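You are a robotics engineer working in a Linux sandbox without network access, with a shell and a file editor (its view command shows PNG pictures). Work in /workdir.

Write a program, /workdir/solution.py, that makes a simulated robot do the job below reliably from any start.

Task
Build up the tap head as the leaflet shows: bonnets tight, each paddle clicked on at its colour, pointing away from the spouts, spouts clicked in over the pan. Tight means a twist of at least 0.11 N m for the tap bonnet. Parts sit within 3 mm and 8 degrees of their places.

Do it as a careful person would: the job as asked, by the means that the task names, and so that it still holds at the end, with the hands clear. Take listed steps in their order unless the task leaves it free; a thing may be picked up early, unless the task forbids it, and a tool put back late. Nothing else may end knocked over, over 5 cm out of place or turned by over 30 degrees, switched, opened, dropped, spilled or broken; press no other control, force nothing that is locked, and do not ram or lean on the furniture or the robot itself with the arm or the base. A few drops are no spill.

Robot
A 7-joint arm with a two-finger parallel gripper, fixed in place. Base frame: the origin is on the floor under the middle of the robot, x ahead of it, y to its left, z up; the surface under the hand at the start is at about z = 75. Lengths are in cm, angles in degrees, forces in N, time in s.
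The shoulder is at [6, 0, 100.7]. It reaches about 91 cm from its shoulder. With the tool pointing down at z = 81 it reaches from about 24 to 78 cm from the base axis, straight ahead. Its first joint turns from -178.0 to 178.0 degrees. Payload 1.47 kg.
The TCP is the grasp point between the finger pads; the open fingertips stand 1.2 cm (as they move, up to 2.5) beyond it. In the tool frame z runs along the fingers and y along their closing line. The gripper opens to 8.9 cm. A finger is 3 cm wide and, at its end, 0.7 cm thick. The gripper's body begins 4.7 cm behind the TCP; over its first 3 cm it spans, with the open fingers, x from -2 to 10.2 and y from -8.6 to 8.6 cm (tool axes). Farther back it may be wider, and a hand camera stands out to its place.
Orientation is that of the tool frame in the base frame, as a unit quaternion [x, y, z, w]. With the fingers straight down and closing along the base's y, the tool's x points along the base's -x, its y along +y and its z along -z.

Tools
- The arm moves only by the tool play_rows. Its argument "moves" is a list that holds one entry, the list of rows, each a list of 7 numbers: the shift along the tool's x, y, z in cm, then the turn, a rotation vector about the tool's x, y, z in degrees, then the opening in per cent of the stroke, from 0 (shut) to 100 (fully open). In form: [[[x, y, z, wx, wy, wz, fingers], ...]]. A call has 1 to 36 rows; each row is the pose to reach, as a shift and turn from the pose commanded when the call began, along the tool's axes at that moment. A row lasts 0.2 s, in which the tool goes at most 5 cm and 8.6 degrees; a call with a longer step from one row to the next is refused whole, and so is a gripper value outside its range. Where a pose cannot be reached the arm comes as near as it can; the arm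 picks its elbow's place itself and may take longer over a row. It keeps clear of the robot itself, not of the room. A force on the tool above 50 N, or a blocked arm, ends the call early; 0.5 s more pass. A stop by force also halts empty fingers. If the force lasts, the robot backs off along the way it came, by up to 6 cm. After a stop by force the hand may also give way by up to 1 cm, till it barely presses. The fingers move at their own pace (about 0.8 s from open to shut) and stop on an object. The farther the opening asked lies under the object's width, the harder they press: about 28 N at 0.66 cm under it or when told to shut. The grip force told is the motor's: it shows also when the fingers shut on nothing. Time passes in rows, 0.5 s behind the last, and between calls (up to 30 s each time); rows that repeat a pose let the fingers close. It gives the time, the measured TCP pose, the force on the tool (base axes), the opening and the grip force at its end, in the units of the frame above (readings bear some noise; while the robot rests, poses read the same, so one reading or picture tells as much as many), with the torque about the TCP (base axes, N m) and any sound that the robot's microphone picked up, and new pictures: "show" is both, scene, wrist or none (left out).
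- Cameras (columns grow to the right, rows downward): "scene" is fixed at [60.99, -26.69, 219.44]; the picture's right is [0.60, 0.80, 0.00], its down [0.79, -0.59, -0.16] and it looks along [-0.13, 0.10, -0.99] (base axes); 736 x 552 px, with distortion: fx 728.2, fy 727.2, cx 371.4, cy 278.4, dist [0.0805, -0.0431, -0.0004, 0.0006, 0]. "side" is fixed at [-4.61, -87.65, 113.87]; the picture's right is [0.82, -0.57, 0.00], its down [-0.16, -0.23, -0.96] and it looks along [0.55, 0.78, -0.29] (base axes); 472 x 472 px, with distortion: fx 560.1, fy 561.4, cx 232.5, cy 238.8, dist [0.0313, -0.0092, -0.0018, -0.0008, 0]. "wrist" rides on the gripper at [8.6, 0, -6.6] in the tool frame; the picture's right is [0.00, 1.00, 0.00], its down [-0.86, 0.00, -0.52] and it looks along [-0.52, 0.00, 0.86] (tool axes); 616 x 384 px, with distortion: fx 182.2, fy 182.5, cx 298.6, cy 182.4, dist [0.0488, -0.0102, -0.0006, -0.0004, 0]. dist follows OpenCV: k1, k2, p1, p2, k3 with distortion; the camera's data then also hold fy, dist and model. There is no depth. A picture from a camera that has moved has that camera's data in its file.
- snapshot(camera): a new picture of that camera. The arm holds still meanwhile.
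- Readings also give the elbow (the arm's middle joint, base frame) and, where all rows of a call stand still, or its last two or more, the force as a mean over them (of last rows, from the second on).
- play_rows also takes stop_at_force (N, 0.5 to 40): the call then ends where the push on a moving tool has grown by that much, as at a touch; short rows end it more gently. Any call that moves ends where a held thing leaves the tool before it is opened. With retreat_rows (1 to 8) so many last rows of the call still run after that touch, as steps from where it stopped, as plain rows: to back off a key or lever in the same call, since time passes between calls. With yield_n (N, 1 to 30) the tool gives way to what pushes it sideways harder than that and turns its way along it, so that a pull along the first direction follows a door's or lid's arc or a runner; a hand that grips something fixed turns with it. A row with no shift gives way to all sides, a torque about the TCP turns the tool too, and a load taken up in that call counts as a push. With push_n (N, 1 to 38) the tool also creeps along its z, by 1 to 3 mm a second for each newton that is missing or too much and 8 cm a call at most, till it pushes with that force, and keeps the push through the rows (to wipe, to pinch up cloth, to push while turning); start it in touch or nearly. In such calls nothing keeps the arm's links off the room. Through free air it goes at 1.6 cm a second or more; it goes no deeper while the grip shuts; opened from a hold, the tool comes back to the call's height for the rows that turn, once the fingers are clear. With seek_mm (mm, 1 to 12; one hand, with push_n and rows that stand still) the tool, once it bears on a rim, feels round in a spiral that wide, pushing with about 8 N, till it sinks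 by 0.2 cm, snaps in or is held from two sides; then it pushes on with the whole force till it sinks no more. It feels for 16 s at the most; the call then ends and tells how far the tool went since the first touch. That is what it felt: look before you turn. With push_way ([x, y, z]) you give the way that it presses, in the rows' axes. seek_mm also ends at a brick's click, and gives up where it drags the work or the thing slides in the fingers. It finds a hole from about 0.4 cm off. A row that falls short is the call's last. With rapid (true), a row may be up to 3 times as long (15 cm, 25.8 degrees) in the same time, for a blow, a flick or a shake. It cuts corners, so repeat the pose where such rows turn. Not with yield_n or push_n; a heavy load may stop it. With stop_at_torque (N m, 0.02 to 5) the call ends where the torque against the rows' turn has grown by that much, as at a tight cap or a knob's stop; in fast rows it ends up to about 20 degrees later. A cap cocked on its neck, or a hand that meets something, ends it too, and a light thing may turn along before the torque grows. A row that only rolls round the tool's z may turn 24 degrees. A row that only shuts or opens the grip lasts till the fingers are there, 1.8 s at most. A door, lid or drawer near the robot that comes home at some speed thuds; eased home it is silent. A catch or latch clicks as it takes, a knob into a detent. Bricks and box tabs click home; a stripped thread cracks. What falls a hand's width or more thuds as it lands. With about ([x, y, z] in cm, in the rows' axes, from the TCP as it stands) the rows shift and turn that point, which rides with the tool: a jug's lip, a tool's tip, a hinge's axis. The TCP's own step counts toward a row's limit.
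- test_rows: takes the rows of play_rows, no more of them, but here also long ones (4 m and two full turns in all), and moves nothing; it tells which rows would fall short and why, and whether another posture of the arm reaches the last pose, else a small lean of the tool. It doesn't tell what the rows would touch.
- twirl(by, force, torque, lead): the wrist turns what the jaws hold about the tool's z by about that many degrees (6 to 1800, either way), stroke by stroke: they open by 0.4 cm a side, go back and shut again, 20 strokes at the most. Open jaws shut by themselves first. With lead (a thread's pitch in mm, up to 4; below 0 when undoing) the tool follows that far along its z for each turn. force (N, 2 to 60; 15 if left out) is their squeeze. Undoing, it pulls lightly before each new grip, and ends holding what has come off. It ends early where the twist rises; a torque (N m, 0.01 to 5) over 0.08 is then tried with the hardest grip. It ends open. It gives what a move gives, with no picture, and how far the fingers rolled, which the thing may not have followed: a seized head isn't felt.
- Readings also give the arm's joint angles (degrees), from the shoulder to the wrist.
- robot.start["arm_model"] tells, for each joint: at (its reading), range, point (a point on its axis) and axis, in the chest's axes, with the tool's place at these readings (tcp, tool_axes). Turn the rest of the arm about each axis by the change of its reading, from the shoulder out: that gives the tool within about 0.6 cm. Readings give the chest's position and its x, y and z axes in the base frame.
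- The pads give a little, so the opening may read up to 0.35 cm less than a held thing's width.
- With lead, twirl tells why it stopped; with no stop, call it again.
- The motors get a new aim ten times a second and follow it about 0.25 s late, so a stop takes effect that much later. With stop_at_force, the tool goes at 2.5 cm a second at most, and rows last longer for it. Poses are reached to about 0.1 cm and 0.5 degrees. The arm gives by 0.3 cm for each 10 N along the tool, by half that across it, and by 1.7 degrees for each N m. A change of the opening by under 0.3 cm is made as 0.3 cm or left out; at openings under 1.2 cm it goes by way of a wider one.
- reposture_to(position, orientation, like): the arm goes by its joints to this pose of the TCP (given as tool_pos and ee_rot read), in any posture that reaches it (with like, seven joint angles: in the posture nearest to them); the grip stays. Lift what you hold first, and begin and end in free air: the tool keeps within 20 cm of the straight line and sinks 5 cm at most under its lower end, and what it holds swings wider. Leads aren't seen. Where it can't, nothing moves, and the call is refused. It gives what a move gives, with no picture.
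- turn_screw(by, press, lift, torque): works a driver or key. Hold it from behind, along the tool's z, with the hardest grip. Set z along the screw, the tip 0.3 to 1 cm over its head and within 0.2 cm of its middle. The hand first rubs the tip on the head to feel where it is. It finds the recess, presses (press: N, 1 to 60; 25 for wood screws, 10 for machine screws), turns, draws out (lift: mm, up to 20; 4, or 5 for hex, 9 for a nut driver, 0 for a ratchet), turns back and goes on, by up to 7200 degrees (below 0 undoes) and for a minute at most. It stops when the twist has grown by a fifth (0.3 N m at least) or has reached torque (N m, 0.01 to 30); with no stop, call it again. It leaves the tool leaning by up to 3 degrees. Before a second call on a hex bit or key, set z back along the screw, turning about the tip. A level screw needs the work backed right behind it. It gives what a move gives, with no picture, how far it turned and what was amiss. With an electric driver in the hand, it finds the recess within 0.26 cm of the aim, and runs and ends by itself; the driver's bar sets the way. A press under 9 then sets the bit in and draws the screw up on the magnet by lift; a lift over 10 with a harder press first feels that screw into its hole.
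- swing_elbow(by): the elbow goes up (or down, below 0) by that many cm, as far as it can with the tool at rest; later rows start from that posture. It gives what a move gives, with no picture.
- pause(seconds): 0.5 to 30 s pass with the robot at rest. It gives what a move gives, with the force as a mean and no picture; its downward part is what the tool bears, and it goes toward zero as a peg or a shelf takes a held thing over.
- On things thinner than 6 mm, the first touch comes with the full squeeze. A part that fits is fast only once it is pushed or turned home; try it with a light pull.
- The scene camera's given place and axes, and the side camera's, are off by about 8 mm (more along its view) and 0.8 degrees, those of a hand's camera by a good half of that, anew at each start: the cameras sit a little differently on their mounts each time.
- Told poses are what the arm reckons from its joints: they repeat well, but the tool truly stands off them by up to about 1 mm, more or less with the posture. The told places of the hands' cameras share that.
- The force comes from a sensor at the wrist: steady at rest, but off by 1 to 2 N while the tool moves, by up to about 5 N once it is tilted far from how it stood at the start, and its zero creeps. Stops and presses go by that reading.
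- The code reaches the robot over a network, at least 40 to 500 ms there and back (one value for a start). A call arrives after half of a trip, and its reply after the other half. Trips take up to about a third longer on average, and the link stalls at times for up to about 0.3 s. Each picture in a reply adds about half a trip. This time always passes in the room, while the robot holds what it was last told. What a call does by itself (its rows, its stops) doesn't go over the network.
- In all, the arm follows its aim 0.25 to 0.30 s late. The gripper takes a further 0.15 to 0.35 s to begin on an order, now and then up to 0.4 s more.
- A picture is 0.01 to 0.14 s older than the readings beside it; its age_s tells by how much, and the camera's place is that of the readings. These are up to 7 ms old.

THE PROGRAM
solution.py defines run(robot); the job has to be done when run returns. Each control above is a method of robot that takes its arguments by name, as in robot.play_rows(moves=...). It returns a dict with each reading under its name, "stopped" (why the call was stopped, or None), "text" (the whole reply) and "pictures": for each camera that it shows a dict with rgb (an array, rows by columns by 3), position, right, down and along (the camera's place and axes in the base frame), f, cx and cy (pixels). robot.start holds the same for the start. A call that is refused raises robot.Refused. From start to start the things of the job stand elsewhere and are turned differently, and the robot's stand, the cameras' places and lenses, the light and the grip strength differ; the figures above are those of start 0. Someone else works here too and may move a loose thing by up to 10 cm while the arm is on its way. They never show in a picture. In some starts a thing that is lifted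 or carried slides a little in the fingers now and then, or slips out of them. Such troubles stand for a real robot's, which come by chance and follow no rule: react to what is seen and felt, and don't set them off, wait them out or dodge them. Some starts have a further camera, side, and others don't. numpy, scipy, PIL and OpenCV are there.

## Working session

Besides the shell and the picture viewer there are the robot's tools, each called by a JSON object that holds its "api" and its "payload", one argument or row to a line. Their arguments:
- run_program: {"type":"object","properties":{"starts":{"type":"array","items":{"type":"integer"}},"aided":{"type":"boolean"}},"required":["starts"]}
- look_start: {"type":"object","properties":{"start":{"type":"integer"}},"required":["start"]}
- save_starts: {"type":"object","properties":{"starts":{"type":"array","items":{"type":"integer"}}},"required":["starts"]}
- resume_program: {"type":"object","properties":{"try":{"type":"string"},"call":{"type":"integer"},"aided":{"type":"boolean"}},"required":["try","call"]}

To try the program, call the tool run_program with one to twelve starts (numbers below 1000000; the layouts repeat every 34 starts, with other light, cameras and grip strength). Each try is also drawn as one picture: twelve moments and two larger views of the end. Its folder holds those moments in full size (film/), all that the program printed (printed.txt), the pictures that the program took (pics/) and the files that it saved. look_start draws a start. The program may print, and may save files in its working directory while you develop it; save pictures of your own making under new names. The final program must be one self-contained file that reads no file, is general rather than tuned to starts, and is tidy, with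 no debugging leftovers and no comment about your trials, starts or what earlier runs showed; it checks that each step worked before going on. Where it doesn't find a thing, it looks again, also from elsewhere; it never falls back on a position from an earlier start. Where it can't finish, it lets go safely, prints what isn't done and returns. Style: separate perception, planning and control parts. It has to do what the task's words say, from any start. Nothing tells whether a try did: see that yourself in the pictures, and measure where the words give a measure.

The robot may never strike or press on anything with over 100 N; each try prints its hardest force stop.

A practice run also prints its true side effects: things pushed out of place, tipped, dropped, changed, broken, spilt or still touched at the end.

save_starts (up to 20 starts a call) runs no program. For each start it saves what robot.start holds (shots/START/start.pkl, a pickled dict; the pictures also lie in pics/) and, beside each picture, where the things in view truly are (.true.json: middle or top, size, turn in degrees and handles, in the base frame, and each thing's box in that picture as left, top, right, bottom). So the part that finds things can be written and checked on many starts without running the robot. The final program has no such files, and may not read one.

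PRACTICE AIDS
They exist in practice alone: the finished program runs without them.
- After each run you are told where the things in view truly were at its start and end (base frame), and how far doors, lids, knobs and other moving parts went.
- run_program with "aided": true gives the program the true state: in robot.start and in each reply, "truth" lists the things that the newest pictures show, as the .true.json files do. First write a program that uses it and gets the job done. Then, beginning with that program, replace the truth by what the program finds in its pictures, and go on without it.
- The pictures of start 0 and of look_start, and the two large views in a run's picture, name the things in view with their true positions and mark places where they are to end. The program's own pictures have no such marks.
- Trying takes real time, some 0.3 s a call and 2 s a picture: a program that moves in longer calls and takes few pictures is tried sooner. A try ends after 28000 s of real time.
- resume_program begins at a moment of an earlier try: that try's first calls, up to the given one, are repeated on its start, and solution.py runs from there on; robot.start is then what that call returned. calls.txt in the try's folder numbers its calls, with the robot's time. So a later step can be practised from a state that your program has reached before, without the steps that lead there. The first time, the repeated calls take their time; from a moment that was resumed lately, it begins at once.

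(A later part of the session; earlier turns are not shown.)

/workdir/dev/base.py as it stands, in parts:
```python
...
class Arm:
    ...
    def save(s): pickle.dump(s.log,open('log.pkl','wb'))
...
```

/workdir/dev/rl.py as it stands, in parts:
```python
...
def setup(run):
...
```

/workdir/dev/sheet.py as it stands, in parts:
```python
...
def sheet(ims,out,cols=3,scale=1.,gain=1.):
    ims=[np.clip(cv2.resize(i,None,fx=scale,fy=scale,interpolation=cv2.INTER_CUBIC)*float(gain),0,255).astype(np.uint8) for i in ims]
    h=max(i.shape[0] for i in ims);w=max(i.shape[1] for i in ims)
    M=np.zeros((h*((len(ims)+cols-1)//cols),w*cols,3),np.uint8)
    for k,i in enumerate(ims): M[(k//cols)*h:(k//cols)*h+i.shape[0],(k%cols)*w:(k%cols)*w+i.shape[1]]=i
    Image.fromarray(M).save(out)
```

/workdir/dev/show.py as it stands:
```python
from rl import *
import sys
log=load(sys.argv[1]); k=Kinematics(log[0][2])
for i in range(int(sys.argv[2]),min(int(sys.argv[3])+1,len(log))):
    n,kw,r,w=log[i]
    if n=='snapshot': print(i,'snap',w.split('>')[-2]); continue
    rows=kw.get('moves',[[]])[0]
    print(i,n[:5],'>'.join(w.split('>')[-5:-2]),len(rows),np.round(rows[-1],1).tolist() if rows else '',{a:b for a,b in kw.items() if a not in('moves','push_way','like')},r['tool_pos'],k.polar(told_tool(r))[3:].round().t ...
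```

{"api": "run_program", "payload": {
  "starts": [102,112,116,113,107,134],
  "aided": true
}}

```text
start 102: the program ran to its end; ended at 875 s after 431 calls; force stops 0; side effects: none; picture: runs/018_start102/film.png
truly, at the start (base frame, cm): drip pan middle [30.6, 12.1, 76.0], turned -85.0 degrees; drip grille middle [35.7, -28.3, 76.6], turned -120.0 degrees; tap plunger middle [65.9, 25.1, 77.3], turned -10.0 degrees; tap spring middle [62.6, 3.1, 75.7], turned -145.0 degrees; tap plunger middle [61.6, 32.5, 77.3], turned -111.0 degrees; tap spring middle [44.2, 26.0, 75.7], turned 5.0 degrees; tap plunger middle [72.4, 19.0, 77.3], turned -155.0 degrees; tap spring middle [44.4, -13.7, 76.3], turned 55.0 degrees; tap bonnet middle [49.1, 25.0, 75.9], turned -164.0 degrees; red tap paddle middle [43.8, -48.5, 76.0], turned 95.0 degrees; spout middle [48.9, -27.9, 79.3], turned 7.0 degrees; tap bonnet middle [55.0, 29.3, 75.9], turned 49.0 degrees; yellow tap paddle middle [48.4, -37.1, 76.0], turned -102.0 degrees; spout middle [54.8, -27.2, 79.3], turned 7.0 degrees; tap bonnet middle [64.9, 20.2, 75.9], turned -166.0 degrees; blue tap paddle middle [61.5, -37.0, 76.0], turned -120.0 degrees
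truly, at the end (base frame, cm): drip pan middle [45.2, -4.0, 76.6], turned 90.0 degrees; drip grille middle [45.3, -3.9, 77.6], turned 90.0 degrees; tap plunger middle [55.5, 4.5, 81.9], turned -34.0 degrees; tap plunger middle [55.5, -12.5, 81.9], turned -161.0 degrees; tap spring middle [55.5, 4.4, 81.6], turned -23.0 degrees; tap plunger middle [55.4, -4.0, 81.9], turned 72.0 degrees; tap spring middle [55.4, -3.9, 81.5], turned 38.0 degrees; tap bonnet middle [55.5, 4.5, 81.9], turned 169.0 degrees; red tap paddle middle [57.3, 4.5, 83.8], turned -90.0 degrees; spout middle [48.9, -27.9, 79.3], turned 7.0 degrees; tap bonnet middle [55.5, -4.0, 81.9], turned 17.0 degrees; yellow tap paddle middle [48.4, -37.1, 76.0], turned -102.0 degrees; spout middle [54.8, -27.2, 79.3], turned 7.0 degrees; tap bonnet middle [55.5, -12.5, 81.9], turned 150.0 degrees; blue tap paddle middle [61.5, -37.0, 76.0], turned -120.0 degrees; spout middle [60.8, -26.5, 79.3], turned 7.0 degrees
real 362 cpu 26 | [431] TROUBLE no red paddle is in sight

start 112: the program ran to its end; ended at 949 s after 436 calls; force stops 0; side effects: none; picture: runs/018_start112/film.png
truly, at the start (base frame, cm): drip pan middle [33.1, 31.8, 76.0], turned -91.0 degrees; drip grille middle [29.3, -2.0, 76.6], turned -92.0 degrees; tap plunger middle [63.2, 18.4, 77.3], turned 60.0 degrees; tap spring middle [43.8, 21.4, 76.3], turned 94.0 degrees; tap plunger middle [55.5, 48.4, 77.3], turned -69.0 degrees; tap spring middle [62.5, 5.5, 75.7], turned 8.0 degrees; tap plunger middle [65.2, 32.4, 77.3], turned -118.0 degrees; tap spring middle [71.1, 31.3, 75.7], turned 159.0 degrees; tap bonnet middle [31.1, 47.6, 75.9], turned 22.0 degrees; red tap paddle middle [33.1, -22.7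, 76.0], turned -106.0 degrees; spout middle [44.6, -12.3, 79.3], turned -23.0 degrees; tap bonnet middle [44.9, 46.5, 75.9], turned -134.0 degrees; yellow tap paddle middle [40.6, -24.3, 76.0], turned -180.0 degrees; spout middle [50.1, -14.7, 79.3], turned -23.0 degrees; tap bonnet middle [64.1, 44.8, 75.9], turned -117.0 degrees; blue tap paddle middle [58.5, -29.3, 76.0], turned 101.0 degrees
truly, at the end (base frame, cm): drip pan middle [45.1, 11.2, 76.6], turned -90.0 degrees; drip grille middle [45.1, 11.3, 77.6], turned -90.0 degrees; tap plunger middle [55.5, 19.5, 81.9], turned -74.0 degrees; tap spring middle [55.4, 2.6, 81.5], turned -176.0 degrees; tap plunger middle [55.4, 2.5, 81.9], turned -77.0 degrees; tap plunger middle [55.4, 11.0, 81.9], turned 148.0 degrees; tap bonnet middle [55.5, 19.5, 81.9], turned -20.0 degrees; red tap paddle middle [57.3, 19.6, 83.8], turned -88.0 degrees; spout middle [44.6, -12.3, 79.3], turned -23.0 degrees; tap bonnet middle [55.5, 11.0, 81.9], turned -175.0 degrees; yellow tap paddle middle [40.6, -24.3, 76.0], turned -180.0 degrees; spout middle [50.1, -14.7, 79.3], turned -23.0 degrees; tap bonnet middle [55.5, 2.5, 81.9], turned -149.0 degrees; blue tap paddle middle [58.5, -29.3, 76.0], turned 101.0 degrees; spout middle [55.6, -17.1, 79.3], turned -23.0 degrees; nozzle middle [40.7, 60.0, 78.6], turned 90.0 degrees
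real 392 cpu 29 | [436] TROUBLE no red paddle is in sight

start 116: the program ran to its end; ended at 967 s after 445 calls; force stops 0; side effects: none; picture: runs/018_start116/film.png
truly, at the start (base frame, cm): drip pan middle [28.1, 20.1, 76.0], turned -95.0 degrees; drip grille middle [26.6, -14.6, 76.6], turned -91.0 degrees; tap plunger middle [35.2, -8.6, 77.3], turned 30.0 degrees; tap spring middle [57.9, 6.1, 75.7], turned -55.0 degrees; tap plunger middle [45.9, 26.9, 77.3], turned 137.0 degrees; tap spring middle [62.1, 32.2, 75.7], turned -119.0 degrees; tap plunger middle [47.8, 22.7, 77.3], turned 104.0 degrees; tap spring middle [43.7, -3.1, 76.9], turned -31.0 degrees; tap bonnet middle [36.6, 29.4, 75.9], turned 84.0 degrees; red tap paddle middle [28.0, -33.6, 76.0], turned -6.0 degrees; spout middle [35.5, -26.3, 79.3], turned 0.0 degrees; tap bonnet middle [38.5, 35.7, 75.9], turned 110.0 degrees; yellow tap paddle middle [35.2, -35.5, 76.0], turned 161.0 degrees; spout middle [41.5, -26.3, 79.3], turned 0.0 degrees; tap bonnet middle [63.1, 13.9, 75.9], turned 93.0 degrees; blue tap paddle middle [51.2, -38.3, 76.0], turned 110.0 degrees
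truly, at the end (base frame, cm): drip pan middle [40.2, -3.8, 76.6], turned 90.0 degrees; drip grille middle [40.0, -3.7, 77.6], turned -90.0 degrees; tap plunger middle [50.6, -12.5, 81.9], turned 24.0 degrees; tap plunger middle [50.5, -4.0, 81.9], turned 101.0 degrees; tap spring middle [50.4, 4.5, 81.5], turned -133.0 degrees; tap plunger middle [50.4, 4.5, 81.9], turned 80.0 degrees; tap spring middle [50.6, -4.0, 81.5], turned -41.0 degrees; tap bonnet middle [50.5, -4.0, 81.9], turned 33.0 degrees; red tap paddle middle [52.3, 4.5, 83.8], turned -91.0 degrees; spout middle [35.5, -26.3, 79.3], turned 0.0 degrees; tap bonnet middle [50.5, 4.5, 81.9], turned 48.0 degrees; yellow tap paddle middle [35.2, -35.5, 76.0], turned 161.0 degrees; spout middle [41.5, -26.3, 79.3], turned 0.0 degrees; tap bonnet middle [50.5, -12.5, 81.9], turned -54.0 degrees; blue tap paddle middle [51.2, -38.3, 76.0], turned 110.0 degrees; spout middle [47.4, -26.2, 79.3], turned 0.0 degrees
real 375 cpu 29 | [445] TROUBLE no red paddle is in sight

start 113: the program ran to its end; ended at 886 s after 438 calls; force stops 0; side effects: none; picture: runs/018_start113/film.png
truly, at the start (base frame, cm): drip pan middle [34.8, 23.7, 76.0], turned 81.0 degrees; drip grille middle [30.9, -4.2, 76.6], turned 87.0 degrees; tap plunger middle [59.8, 49.7, 77.3], turned -154.0 degrees; tap spring middle [43.1, 54.8, 75.7], turned -84.0 degrees; tap plunger middle [31.1, 42.6, 77.3], turned -43.0 degrees; tap spring middle [39.9, 27.3, 75.7], turned 129.0 degrees; tap plunger middle [46.8, 33.5, 77.3], turned -67.0 degrees; tap spring middle [47.1, 40.6, 76.7], turned -145.0 degrees; tap bonnet middle [39.1, 41.5, 75.9], turned 36.0 degrees; red tap paddle middle [46.2, -18.1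, 76.0], turned -142.0 degrees; spout middle [41.9, -5.0, 79.3], turned -17.0 degrees; tap bonnet middle [38.8, 58.0, 75.9], turned -111.0 degrees; yellow tap paddle middle [58.5, -20.0, 76.0], turned 111.0 degrees; spout middle [47.6, -6.8, 79.3], turned -18.0 degrees; tap bonnet middle [51.0, 53.7, 75.9], turned -165.0 degrees; blue tap paddle middle [73.5, -8.8, 76.0], turned 71.0 degrees
truly, at the end (base frame, cm): drip pan middle [45.2, 16.1, 76.6], turned 90.0 degrees; drip grille middle [45.2, 16.3, 77.6], turned 91.0 degrees; tap plunger middle [55.4, 24.5, 81.9], turned -172.0 degrees; tap spring middle [55.4, 24.5, 81.5], turned -106.0 degrees; tap plunger middle [55.4, 16.0, 81.9], turned -76.0 degrees; tap spring middle [55.5, 7.6, 81.5], turned 82.0 degrees; tap plunger middle [55.5, 7.6, 81.9], turned -68.0 degrees; tap spring middle [55.4, 16.0, 81.5], turned -151.0 degrees; tap bonnet middle [55.5, 7.5, 81.9], turned 26.0 degrees; red tap paddle middle [57.3, 24.5, 83.8], turned -90.0 degrees; spout middle [41.9, -5.0, 79.3], turned -17.0 degrees; tap bonnet middle [55.5, 24.5, 81.9], turned -166.0 degrees; yellow tap paddle middle [58.5, -20.0, 76.0], turned 111.0 degrees; spout middle [47.6, -6.8, 79.3], turned -18.0 degrees; tap bonnet middle [55.5, 16.0, 81.9], turned 175.0 degrees; blue tap paddle middle [73.5, -8.8, 76.0], turned 71.0 degrees
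real 377 cpu 26 | [438] TROUBLE no red paddle is in sight

start 107: the program ran to its end; ended at 308 s after 176 calls; force stops 0; side effects: none; picture: runs/018_start107/film.png
truly, at the start (base frame, cm): drip pan middle [20.6, 40.0, 76.0], turned 131.0 degrees; drip grille middle [41.8, 14.3, 76.6], turned -50.0 degrees; tap plunger middle [32.3, 67.5, 77.3], turned -46.0 degrees; tap spring middle [14.9, 66.1, 75.7], turned -57.0 degrees; tap plunger middle [20.6, 69.0, 77.3], turned 144.0 degrees; tap spring middle [45.9, 60.4, 75.7], turned -175.0 degrees; tap plunger middle [46.7, 55.6, 77.3], turned 28.0 degrees; tap spring middle [57.4, 49.2, 75.7], turned 44.0 degrees; tap bonnet middle [12.4, 56.3, 75.9], turned 103.0 degrees; red tap paddle middle [66.1, 23.2, 76.0], turned 164.0 degrees; spout middle [52.8, 18.4, 79.3], turned 62.0 degrees; tap bonnet middle [21.5, 63.5, 75.9], turned 129.0 degrees; yellow tap paddle middle [72.7, 17.7, 76.0], turned -87.0 degrees; spout middle [55.6, 23.7, 79.3], turned 62.0 degrees; tap bonnet middle [14.4, 79.5, 75.9], turned 60.0 degrees; blue tap paddle middle [70.6, 43.1, 76.0], turned 162.0 degrees
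truly, at the end (base frame, cm): drip pan middle [35.6, 40.3, 77.2], turned 135.0 degrees; drip grille middle [41.8, 14.3, 76.6], turned -50.0 degrees; tap plunger middle [32.3, 67.5, 77.3], turned -46.0 degrees; tap spring middle [14.9, 66.1, 75.7], turned -57.0 degrees; tap plunger middle [20.6, 69.0, 77.3], turned 144.0 degrees; tap spring middle [45.9, 60.4, 75.7], turned -175.0 degrees; tap plunger middle [46.7, 55.6, 77.3], turned 28.0 degrees; tap spring middle [57.4, 49.2, 75.7], turned 44.0 degrees; tap bonnet middle [12.4, 56.3, 75.9], turned 103.0 degrees; red tap paddle middle [66.1, 23.2, 76.0], turned 164.0 degrees; spout middle [52.8, 18.4, 79.3], turned 62.0 degrees; tap bonnet middle [21.5, 63.5, 75.9], turned 129.0 degrees; yellow tap paddle middle [72.7, 17.7, 76.0], turned -87.0 degrees; spout middle [55.6, 23.7, 79.3], turned 62.0 degrees; tap bonnet middle [14.4, 79.5, 75.9], turned 60.0 degrees; blue tap paddle middle [70.6, 43.1, 76.0], turned 162.0 degrees
real 128 cpu 21 | [176] TROUBLE no  pan is in sight

start 134: the program ran to its end; ended at 998 s after 410 calls; force stops 0; side effects: none; picture: runs/018_start134/film.png
truly, at the start (base frame, cm): drip pan middle [42.6, 25.2, 76.0], turned -97.0 degrees; drip grille middle [42.6, -0.8, 76.6], turned -99.0 degrees; tap plunger middle [68.0, 38.5, 77.3], turned -150.0 degrees; tap spring middle [69.6, 30.6, 75.7], turned 71.0 degrees; tap plunger middle [69.1, 54.4, 77.3], turned 10.0 degrees; tap spring middle [69.3, 25.0, 75.7], turned 103.0 degrees; tap plunger middle [63.4, 27.5, 77.3], turned -99.0 degrees; tap spring middle [78.9, 42.7, 75.7], turned -20.0 degrees; tap bonnet middle [50.9, 39.9, 75.9], turned 103.0 degrees; red tap paddle middle [49.9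, -23.7, 76.0], turned -172.0 degrees; spout middle [50.9, -10.0, 79.3], turned -30.0 degrees; tap bonnet middle [67.4, 46.8, 75.9], turned 178.0 degrees; yellow tap paddle middle [72.2, -18.0, 76.0], turned 103.0 degrees; spout middle [56.1, -12.9, 79.3], turned -30.0 degrees; tap bonnet middle [62.8, 38.9, 75.9], turned -8.0 degrees; blue tap paddle middle [68.5, -29.9, 76.0], turned -76.0 degrees
truly, at the end (base frame, cm): drip pan middle [55.2, 10.9, 76.6], turned -90.0 degrees; drip grille middle [55.2, 10.8, 77.6], turned -90.0 degrees; tap plunger middle [65.5, 11.0, 81.9], turned -162.0 degrees; tap spring middle [65.6, 19.5, 81.5], turned -92.0 degrees; tap plunger middle [65.5, 19.5, 81.9], turned 22.0 degrees; tap spring middle [65.5, 2.6, 81.6], turned 62.0 degrees; tap plunger middle [65.4, 2.6, 81.9], turned -40.0 degrees; tap spring middle [65.5, 11.0, 81.5], turned 2.0 degrees; tap bonnet middle [65.5, 19.5, 81.9], turned 87.0 degrees; red tap paddle middle [67.3, 19.6, 83.8], turned -86.0 degrees; spout middle [50.9, -10.0, 79.3], turned -30.0 degrees; tap bonnet middle [65.5, 2.5, 81.9], turned 154.0 degrees; yellow tap paddle middle [72.2, -18.0, 76.0], turned 103.0 degrees; spout middle [56.1, -12.9, 79.3], turned -30.0 degrees; tap bonnet middle [65.5, 11.0, 81.9], turned -23.0 degrees; blue tap paddle middle [68.5, -29.9, 76.0], turned -76.0 degrees
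real 402 cpu 29 | [410] TROUBLE no red paddle is in sight
```

```bash
cd /workdir; for k in 102 112 116 113 107 134; do echo == $k; grep -n -B3 "TROUBLE" runs/018_start$k/out.txt | cut -c1-150 | grep -v "^--" | awk '!/in sight/' | head -16; done; dev/py dev/inhand.py 018_start102 018_start112 018_start116 018_start113 018_start107 018_start134
```

```text
== 102
39-[172]   seen spring 0.92 [ 0.08 -0.05] [62.68  3.04 75.  ]
40-[174]   seen spring 0.46 [0. 0.] [62.68  3.04 75.  ]
41-[177]   took spring 1.03 0.1 [ 56.   3.  78.   0.  -0. 177.] 6.9
42:[177] TROUBLE the spring was not gripped well
83-[334]   seek [-0.04  0.09  0.15] stopped in row 4: it sank and bears again, or is held from t
84-[341]   top 0.17
85-[342]   pressed ['heard: snap'] [0.01 0.08 0.04] [-1.2, -1.0, 31.2] None
86:[343] TROUBLE the arm fell short of a pose
== 112
40-[180]   down False -0.18
41-[183] the blue valve's spring
42-[185]   seen spring 0.0 [0. 0.] [42.22 32.4  76.04]
43:[185] TROUBLE the spring is not where it was
80-[339]   seek [ 0.06 -0.01  0.13] stopped in row 4: it sank and bears again, or is held from t
81-[346]   top 0.21
82-[347]   pressed ['heard: snap'] [0.02 0.   0.08] [-2.2, -0.1, 31.9] None
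83:[348] TROUBLE the arm fell short of a pose
== 116
6-[66]   seen pan 0.67 [0.02 0.2 ] [28.14 20.27 74.96]
7-[68]   seen pan 0.63 [ 0.   -0.13] [28.15 20.14 74.96]
8-[71]   took pan 5.61 18.3 [ 30.  42.  78.   0.  -0. 223.] 6.9
9:[73] TROUBLE the arm was stopped: stopped in row 4: the held thing left the tool; the commanded pose is now the measured one
10-[97]   seen pan 0.67 [-0.03  0.13] [28.21 20.21 74.96]
11-[99]   seen pan 0.63 [ 0.01 -0.12] [28.22 20.09 74.96]
12-[102]   took pan 5.61 16.8 [ 30.  42.  78.   0.  -0. 222.] 3.9
13:[105] TROUBLE the arm was stopped: stopped in row 2: the held thing left the tool; the commanded pose is now the measured one
19-[146] the grille
20-[149]   seen grille 0.58 [-0.08  0.8 ] [26.1  -8.5  74.96]
21-[152]   seen grille 0.51 [0.08 0.06] [26.18 -8.45 74.96]
22:[154] TROUBLE the fingers met something beside the grille
85-[391]   down True 0.15
86-[399]   top 0.24
87-[400]   pressed ['heard: snap'] [-0.02  0.04  0.12] [-0.5, -0.3, 30.2] None
88:[401] TROUBLE the arm fell short of a pose
== 113
10-[66] the grille
11-[68]   seen grille 0.57 [-0.06 -0.04] [30.73 -4.18 75.04]
12-[70]   seen grille 0.07 [0.01 0.03] [30.74 -4.15 75.04]
13:[70] TROUBLE the grille is not where it was
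83-[341]   seek [0.11 0.05 0.13] stopped in row 4: it sank and bears again, or is held from t
84-[348]   top 0.11
85-[349]   pressed ['heard: snap'] [-0.01  0.05 -0.03] [-0.6, -0.4, 31.2] None
86:[350] TROUBLE the arm fell short of a pose
== 107
3-[46]   seen pan 0.62 [-0.11  0.12] [20.49 40.11 74.99]
4-[48]   seen pan 0.62 [0.   0.01] [20.49 40.12 74.99]
5-[51]   took pan 5.6 18.2 [ 43.  70.  78.   0.  -0. 241.] 20.9
6:[54] TROUBLE the arm was stopped: stopped in row 2: the held thing left the tool; the commanded pose is now the measured one
7-[78]   seen pan 0.61 [-0.12  0.15] [19.39 39.14 74.99]
8-[80]   seen pan 0.62 [ 0.04 -0.01] [19.43 39.14 74.99]
9-[83]   took pan 5.6 17.7 [ 41.  71.  78.   0.  -0. 237.] 25.2
10:[88] TROUBLE the arm was stopped: stopped in row 8: the held thing left the tool; the commanded pose is now the measured one
== 134
39-[172]   down True 0.03
40-[175] the blue valve's spring
41-[177]   seen spring 0.95 [0.04 0.1 ] [69.34 25.   75.  ]
42:[177] TROUBLE the spring cannot be got at
76-[313]   seek [0.03 0.12 0.22] stopped in row 4: it sank and bears again, or is held from t
77-[320]   top 0.17
78-[321]   pressed ['heard: snap'] [-0.04  0.02  0.03] [-0.7, -1.3, 31.1] None
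79:[322] TROUBLE the arm fell short of a pose
018_start112 106 tap plunger [-0.06, -0.08, 2.8] t0 w0.56 | [-0.03, -0.07, 2.74] t0 w0.56 | [-0.02, 0.15, 2.83] t0 w0.56
018_start112 174 tap spring [-0.61, -0.09, 2.53] t0 w1.49 | [-0.58, -0.0, 2.6] t0 w1.49 | [-0.65, 0.13, 2.59] t0 w1.49
018_start112 215 tap spring [-1.14, 0.11, 1.93] t90 w1.36 | [-1.05, 0.06, 1.95] t90 w1.36 | [-1.23, -0.04, 1.8] t28 w1.36
018_start116 72 drip pan [-0.12, -0.11, 2.1] t0 w5.61
018_start116 103 drip pan [0.02, -0.09, 2.17] t0 w5.61
018_start113 221 tap spring [-0.96, 0.08, 1.93] t89 w1.4 | [-0.99, 0.12, 1.92] t89 w1.4 | [-0.99, -0.07, 2.0] t151 w1.4
018_start107 52 drip pan [-0.2, -0.01, 2.13] t0 w5.6
018_start107 84 drip pan [-0.25, 0.04, 2.09] t0 w5.6 | [-0.23, 0.01, 2.08] t0 w5.6
018_start134 147 tap spring [0.06, -0.01, 2.38] t0 w1.49 | [0.06, -0.11, 2.35] t0 w1.49 | [0.05, -0.17, 2.45] t0 w1.49
```

```bash
cd /workdir; dev/py dev/show.py 018_start116 69 75 | cut -c1-250; dev/py dev/show.py 018_start116 101 106 | cut -c1-250; echo; dev/py dev/show.py 018_start107 50 55 | cut -c1-250;  dev/py dev/show.py 018_start107 82 90 | cut -c1-330; echo;  dev/py dev/show.py 018_start102 340 345 | cut -c1-250
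```

```text
69 play_ take>move>follow 2 [-0.1, 0.1, 2.8, 0.0, -0.2, 0.4, 81.2] {} [28.16, 20.21, 80.71] [0.0, 0.0, 222.0] F [-0.2, 0.0, 0.2] w 7.25   
70 play_ feel><genexpr> 9 [-0.0, 0.0, 2.5, 0.0, 0.0, 0.0, 81.2] {'stop_at_force': 4.0} [28.17, 20.22, 78.08] [0.0, 0.0, 222.0] F [0.1, 0.0, 0.0] w 7.25   
71 play_ bring>take>set_grip 3 [0.0, 0.0, 0.0, 0.0, 0.0, 0.0, 55.2] {} [28.17, 20.23, 78.1] [0.0, 0.0, 222.0] F [0.1, -0.3, 0.4] w 5.61   
72 snap take
73 play_ take>move>follow 4 [-0.0, -0.0, -2.5, -0.3, 0.2, -0.1, 55.2] {} [28.11, 20.18, 80.67] [-0.0, -0.0, 222.0] F [-0.1, -0.3, -0.2] w 4.96  stopped in row 4: the held thing left the tool; the commanded pose is now the measured one 
74 play_ recover>let_go>set_grip 3 [0.0, 0.0, 0.0, 0.0, 0.0, 0.0, 64.9] {} [28.11, 20.18, 80.66] [-0.0, -0.0, 222.0] F [-0.1, -0.2, -0.5] w 5.77   
75 play_ rise>move>follow 3 [0.0, 0.0, -3.0, 0.0, 0.0, 0.0, 64.9] {} [28.09, 20.18, 83.62] [-0.0, -0.0, 222.0] F [-0.1, -0.4, 0.0] w 5.77   
101 play_ feel><genexpr> 9 [0.0, 0.0, 2.5, 0.0, 0.0, 0.0, 81.2] {'stop_at_force': 4.0} [28.21, 20.07, 78.16] [-0.0, -0.0, 222.0] F [-0.2, -0.2, 0.1] w 7.25   
102 play_ bring>take>set_grip 3 [0.0, 0.0, 0.0, 0.0, 0.0, 0.0, 55.2] {} [28.21, 20.07, 78.18] [-0.0, -0.0, 222.0] F [-0.5, 0.1, 0.3] w 5.61   
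103 snap take
104 play_ take>move>follow 4 [0.1, 0.0, -2.4, 0.2, 0.1, 0.1, 55.2] {} [28.18, 20.21, 80.58] [-0.0, 0.0, 222.0] F [0.1, 0.0, -0.7] w 5.61   
105 play_ take>move>follow 2 [-0.0, 0.0, -3.0, 0.0, 0.0, 0.0, 55.2] {} [28.2, 20.23, 83.6] [0.0, -0.0, 222.0] F [-0.3, -0.2, 0.0] w 4.65  stopped in row 2: the held thing left the tool; the commanded pose is now the measured one 
106 play_ recover>let_go>set_grip 3 [0.0, 0.0, 0.0, 0.0, 0.0, 0.0, 61.4] {} [28.2, 20.22, 83.58] [0.0, -0.0, 222.0] F [-0.2, -0.4, 0.1] w 5.52   

50 play_ feel><genexpr> 9 [0.0, 0.0, 2.5, 0.0, 0.0, 0.0, 81.2] {'stop_at_force': 4.0} [20.53, 40.13, 78.12] [0.0, -0.0, 240.0] F [-0.5, 0.2, -0.2] w 7.2   
51 play_ bring>take>set_grip 3 [0.0, 0.0, 0.0, 0.0, 0.0, 0.0, 55.2] {} [20.52, 40.12, 78.11] [0.0, -0.0, 240.0] F [-0.4, 0.2, -0.2] w 5.6   
52 snap take
53 play_ take>move>follow 4 [0.0, -0.1, -2.5, -0.1, -0.1, -0.3, 55.2] {} [20.44, 40.07, 80.63] [0.0, -0.0, 241.0] F [-0.1, 0.1, -1.1] w 5.6   
54 play_ take>move>follow 2 [0.0, 0.0, -3.0, 0.0, 0.0, 0.0, 55.2] {} [20.44, 40.07, 83.62] [0.0, -0.0, 241.0] F [-0.5, 0.0, 0.0] w 4.76  stopped in row 2: the held thing left the tool; the commanded pose is now the measured one 
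55 play_ recover>let_go>set_grip 3 [0.0, 0.0, 0.0, 0.0, 0.0, 0.0, 62.7] {} [20.42, 40.07, 83.62] [0.0, -0.0, 241.0] F [-0.6, 0.0, 0.0] w 5.53   
82 play_ feel><genexpr> 9 [0.0, 0.0, 2.5, 0.0, 0.0, 0.0, 81.2] {'stop_at_force': 4.0} [19.39, 39.14, 78.09] [-0.0, 0.0, 237.0] F [-0.2, 0.2, 0.3] w 7.2   
83 play_ bring>take>set_grip 3 [0.0, 0.0, 0.0, 0.0, 0.0, 0.0, 55.2] {} [19.37, 39.13, 78.09] [-0.0, -0.0, 237.0] F [-0.2, 0.2, 0.3] w 5.6   
84 snap take
85 play_ take>move>follow 4 [-0.1, 0.0, -2.6, 0.1, 0.1, 0.2, 55.2] {} [19.4, 39.09, 80.64] [0.0, 0.0, 237.0] F [-0.1, 0.4, -0.8] w 5.6   
86 play_ take>move>follow 2 [0.0, 0.0, -3.0, 0.0, 0.0, 0.0, 55.2] {} [19.39, 39.04, 83.68] [0.0, 0.0, 237.0] F [-0.3, 0.0, -0.8] w 5.6   
87 snap take
88 play_ carry>travel>follow 10 [-11.1, 15.5, 0.3, -0.3, -0.1, -7.3, 55.2] {} [38.41, 39.8, 85.04] [0.0, -0.0, 264.0] F [-0.1, 0.2, 0.0] w 4.76  stopped in row 8: the held thing left the tool; the commanded pose is now the measured one 
89 play_ recover>let_go>set_grip 3 [0.0, 0.0, 0.0, 0.0, 0.0, 0.0, 62.7] {} [38.42, 39.8, 85.05] [0.0, -1.0, 264.0] F [-0.2, 0.3, 0.0] w 5.56   
90 play_ rise>move>follow 3 [0.0, 0.0, -3.0, 0.0, 0.0, 0.0, 62.7] {} [38.37, 39.73, 88.06] [0.0, -1.0, 264.0] F [-0.4, -0.4, -0.4] w 5.56   

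340 snap fit_paddle
341 play_ feel><genexpr> 16 [-0.0, -0.0, 2.4, -0.0, 0.1, 0.3, 0.0] {'stop_at_force': 3.0} [55.46, 4.58, 87.34] [0.0, 0.0, 175.0] F [0.0, -0.1, 0.6] w 0.0  stopped in row 15: the force on the tool changed by as much as was asked; the commanded pose no
342 play_ do_all>fit_paddle>press 12 [0.0, 0.0, 0.0, 0.0, 0.0, 0.0, 0.0] {'push_n': 32, 'yield_n': 2} [55.45, 4.6, 87.21] [0.0, -0.0, 175.0] F [-1.2, -1.0, 31.2] w 0.0   
343 play_ rise>move>follow 3 [0.0, -0.0, -3.0, 0.0, 0.0, 0.0, 0.0] {} [54.63, 4.55, 88.03] [0.0, 1.0, 175.0] F [-0.1, -0.5, 0.2] w 0.0   
344 play_ recover>let_go>set_grip 3 [0.0, 0.0, 0.0, 0.0, 0.0, 0.0, 9.0] {} [54.63, 4.55, 88.03] [0.0, 1.0, 175.0] F [0.1, -0.5, 0.1] w 0.79   
345 play_ rise>move>follow 3 [-0.1, -0.0, -3.0, 0.0, 0.0, 0.0, 9.0] {} [54.71, 4.51, 91.07] [0.0, 1.0, 175.0] F [0.2, -0.1, -0.2] w 0.79   
```

View /workdir/runs/018_start107/film.png

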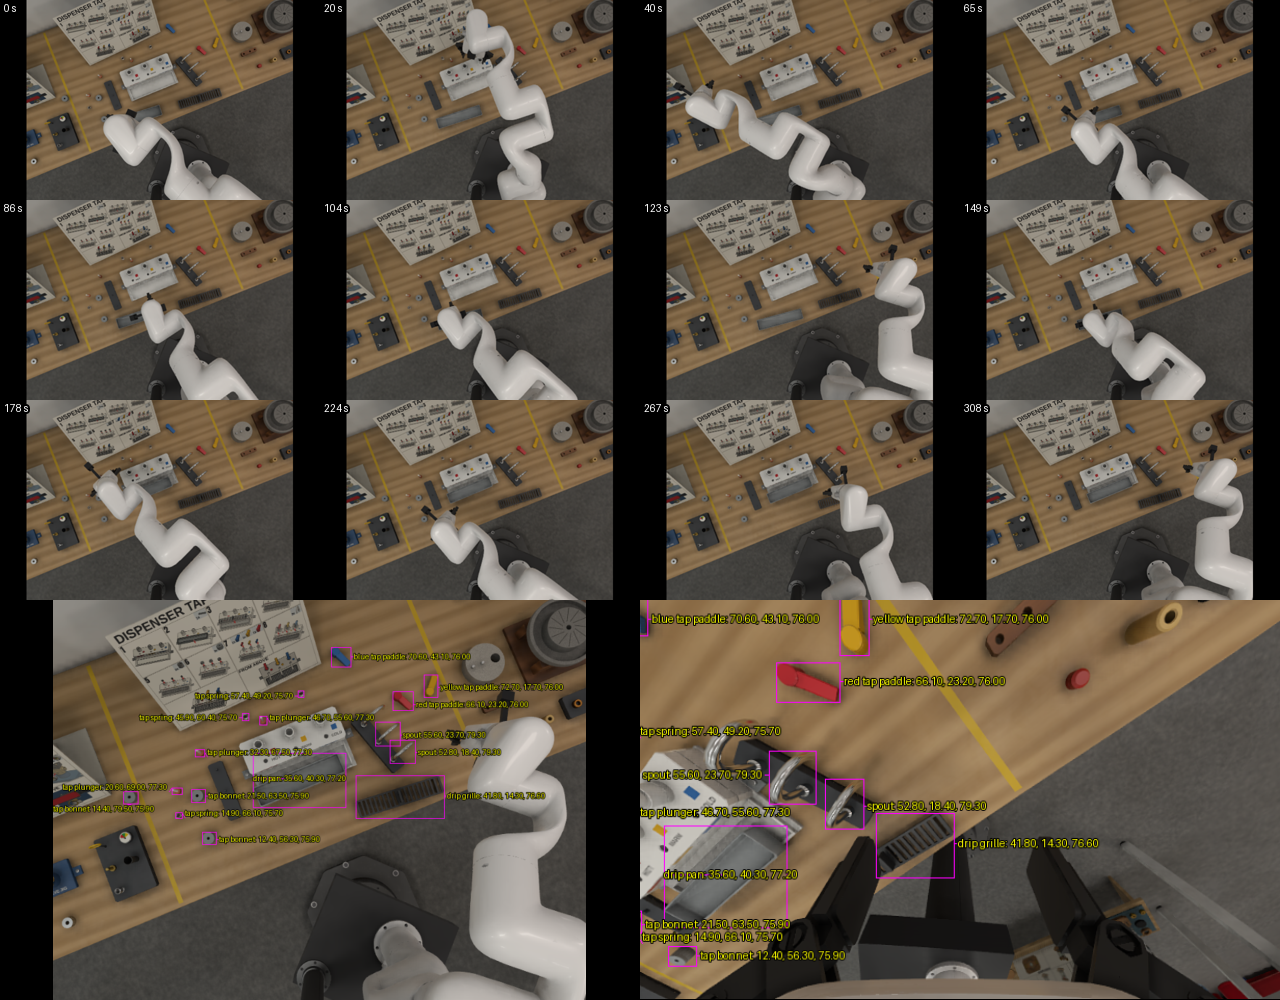

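```bash
cd /workdir; cat > /tmp/d.py <<'E'
from rl import *
log,vs,rig,head=setup('018_start116')
last=None
for v in vs:
    for t in v.truth or []:
        if 'grille' in t['name'] and t['centre']!=last: print(v.i,v.where.split('>')[-2],t['centre'],t['yaw']); last=t['centre']
by={v.i:v for v in vs}
sheet([by[i].rgb.astype(np.uint8) for i in (149,152)],2).save('v/a.png') if hasattr(sheet([by[149].rgb.astype(np.uint8)],1),'save') else None
E
cat dev/sheet.py; dev/py /tmp/d.py; sed -n 36,52p runs/018_start134/out.txt | cut -c1-120;  sed -n 1,8p runs/018_start116/out.txt | cut -c1-120; sed -n 14,30p runs/018_start116/out.txt | cut -c1-120
```

```text
import sys,pickle,numpy as np,cv2
from PIL import Image
def sheet(ims,out,cols=3,scale=1.,gain=1.):
    ims=[np.clip(cv2.resize(i,None,fx=scale,fy=scale,interpolation=cv2.INTER_CUBIC)*float(gain),0,255).astype(np.uint8) for i in ims]
    h=max(i.shape[0] for i in ims);w=max(i.shape[1] for i in ims)
    M=np.zeros((h*((len(ims)+cols-1)//cols),w*cols,3),np.uint8)
    for k,i in enumerate(ims): M[(k//cols)*h:(k//cols)*h+i.shape[0],(k%cols)*w:(k%cols)*w+i.shape[1]]=i
    Image.fromarray(M).save(out)
[160]   seen spring 0.9 [0.19 0.1 ] [78.86 42.71 75.  ]
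[162]   seen spring 0.65 [0. 0.] [78.86 42.71 75.  ]
[165]   took spring 1.49 15.9 [ 84.  31.  78. -13. -34. 159.] -7.3
[172]   down True 0.03
[175] the blue valve's spring
[177]   seen spring 0.95 [0.04 0.1 ] [69.34 25.   75.  ]
[177] TROUBLE the spring cannot be got at
[201]   seen spring 0.97 [-0.1   0.09] [69.33 24.97 75.  ]
[204]   seen spring 0.44 [0. 0.] [69.33 24.97 75.  ]
[207]   took spring 1.44 16.4 [ 68.  22.  78.   0.  -0. 248.] 31.5
[214]   down False -0.12
[217] the red valve's bonnet
[219]   seen bonnet 0.67 [0.1  0.06] [50.91 39.84 75.01]
[221]   seen bonnet 0.54 [ 0.01 -0.01] [50.92 39.84 75.01]
[224]   took bonnet 3.07 16.6 [ 60.  42.  78.   0.  -0. 181.] 29.6
[231]   down True -0.03
[240]   rolled 200 None [ 0.08  0.01 -0.1 ] [-2.4, -2.0, 4.3]
[39] clearing the pocket
[45]   seen spring 0.7 [0.26 0.08] [43.95 -3.14 76.21]
[47]   seen spring 0.24 [0. 0.] [43.95 -3.14 76.21]
[50]   took spring 1.43 16.1 [ 37.  -5.  79.   0.  -0. 185.] -1.0
[64] the pan
[66]   seen pan 0.67 [0.02 0.2 ] [28.14 20.27 74.96]
[68]   seen pan 0.63 [ 0.   -0.13] [28.15 20.14 74.96]
[71]   took pan 5.61 18.3 [ 30.  42.  78.   0.  -0. 223.] 6.9
[129]   seen pan 0.66 [0.   0.18] [27.32 20.33 74.96]
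[131]   seen pan 0.63 [0.04 0.07] [27.36 20.4  74.96]
[134]   took pan 5.61 17.9 [ 30.  44.  78.   0.  -0. 221.] 2.0
[142]   down True 0.5
[143]   seek [-0.16 -0.22  0.  ] stopped in row 4: it sank and bears again, or is held from t
[146] the grille
[149]   seen grille 0.58 [-0.08  0.8 ] [26.1  -8.5  74.96]
[152]   seen grille 0.51 [0.08 0.06] [26.18 -8.45 74.96]
[154] TROUBLE the fingers met something beside the grille
[178]   seen grille 0.57 [-0.08  0.78] [26.14 -8.54 74.96]
[180]   seen grille 0.51 [0.08 0.08] [26.22 -8.46 74.96]
[183]   took grille 0.59 26.7 [ 22. -23.  79.   0.  -0. 202.] -5.9
[190]   down True 0.39
[191]   seek [-0.33  0.37  0.  ] stopped in row 4: it sank and bears again, or is held from t
[194] the red valve's plunger
[196]   seen plunger 0.62 [ 0.03 -0.07] [47.77 22.71 74.96]
[198]   seen plunger 0.51 [ 0.02 -0.  ] [47.8  22.71 74.96]Traceback (most recent call last):
  File "/tmp/d.py", line 6, in <module>
    if 'grille' in t['name'] and t['centre']!=last: print(v.i,v.where.split('>')[-2],t['centre'],t['yaw']); last=t['centre']
                                                              ~~~~~~~~~~~~~~~~~~^^^^
IndexError: list index out of range
```

```bash
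cd /workdir; cat > /tmp/d.py <<'E'
from rl import *
log,vs,rig,head=setup('018_start116')
last=None
for v in vs:
    for t in v.truth or []:
        if 'grille' in t['name'] and t['centre']!=last: print(v.i,v.where.split('>')[-2:][0],t['centre'],t['yaw'],t['tilt']); last=t['centre']
by={v.i:v for v in vs}
sheet([by[i].rgb for i in (149,152)],'v/a.png',2,1,1.2)
E
dev/py /tmp/d.py; dev/py dev/show.py 018_start116 153 155 | cut -c1-200
```

```text
0  [26.6, -14.6, 76.6] -91.0 0
43 search_springs [26.0, -9.3, 76.6] -92.0 0
158 survey [26.1, -9.3, 76.6] -92.0 0
184 take [26.1, -8.5, 76.6] -91.0 0
187 take [26.1, -8.4, 82.1] -91.0 0
189 carry [40.3, -4.1, 81.1] -90.0 0
194 leave [40.0, -3.7, 77.6] -90.0 0
153 play_ take>move>follow 2 [0.1, -0.1, 2.8, -0.1, 0.3, -0.0, 24.8] {} [26.21, -8.42, 81.92] [-0.0, -0.0, 202.0] F [0.0, -0.1, 0.4] w 2.17   
154 play_ feel><genexpr> 9 [0.0, 0.0, 2.5, 0.0, 0.0, 0.0, 24.8] {'stop_at_force': 4.0} [26.27, -8.43, 80.69] [-0.0, -0.0, 201.0] F [0.2, -0.2, 0.3] w 2.17  stopped in row 6: the force on the tool chan
155 play_ recover>let_go>set_grip 3 [0.0, 0.0, 0.0, 0.0, 0.0, 0.0, 33.5] {} [26.26, -8.43, 80.69] [-0.0, -0.0, 201.0] F [0.0, -0.2, 0.1] w 2.94   
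```

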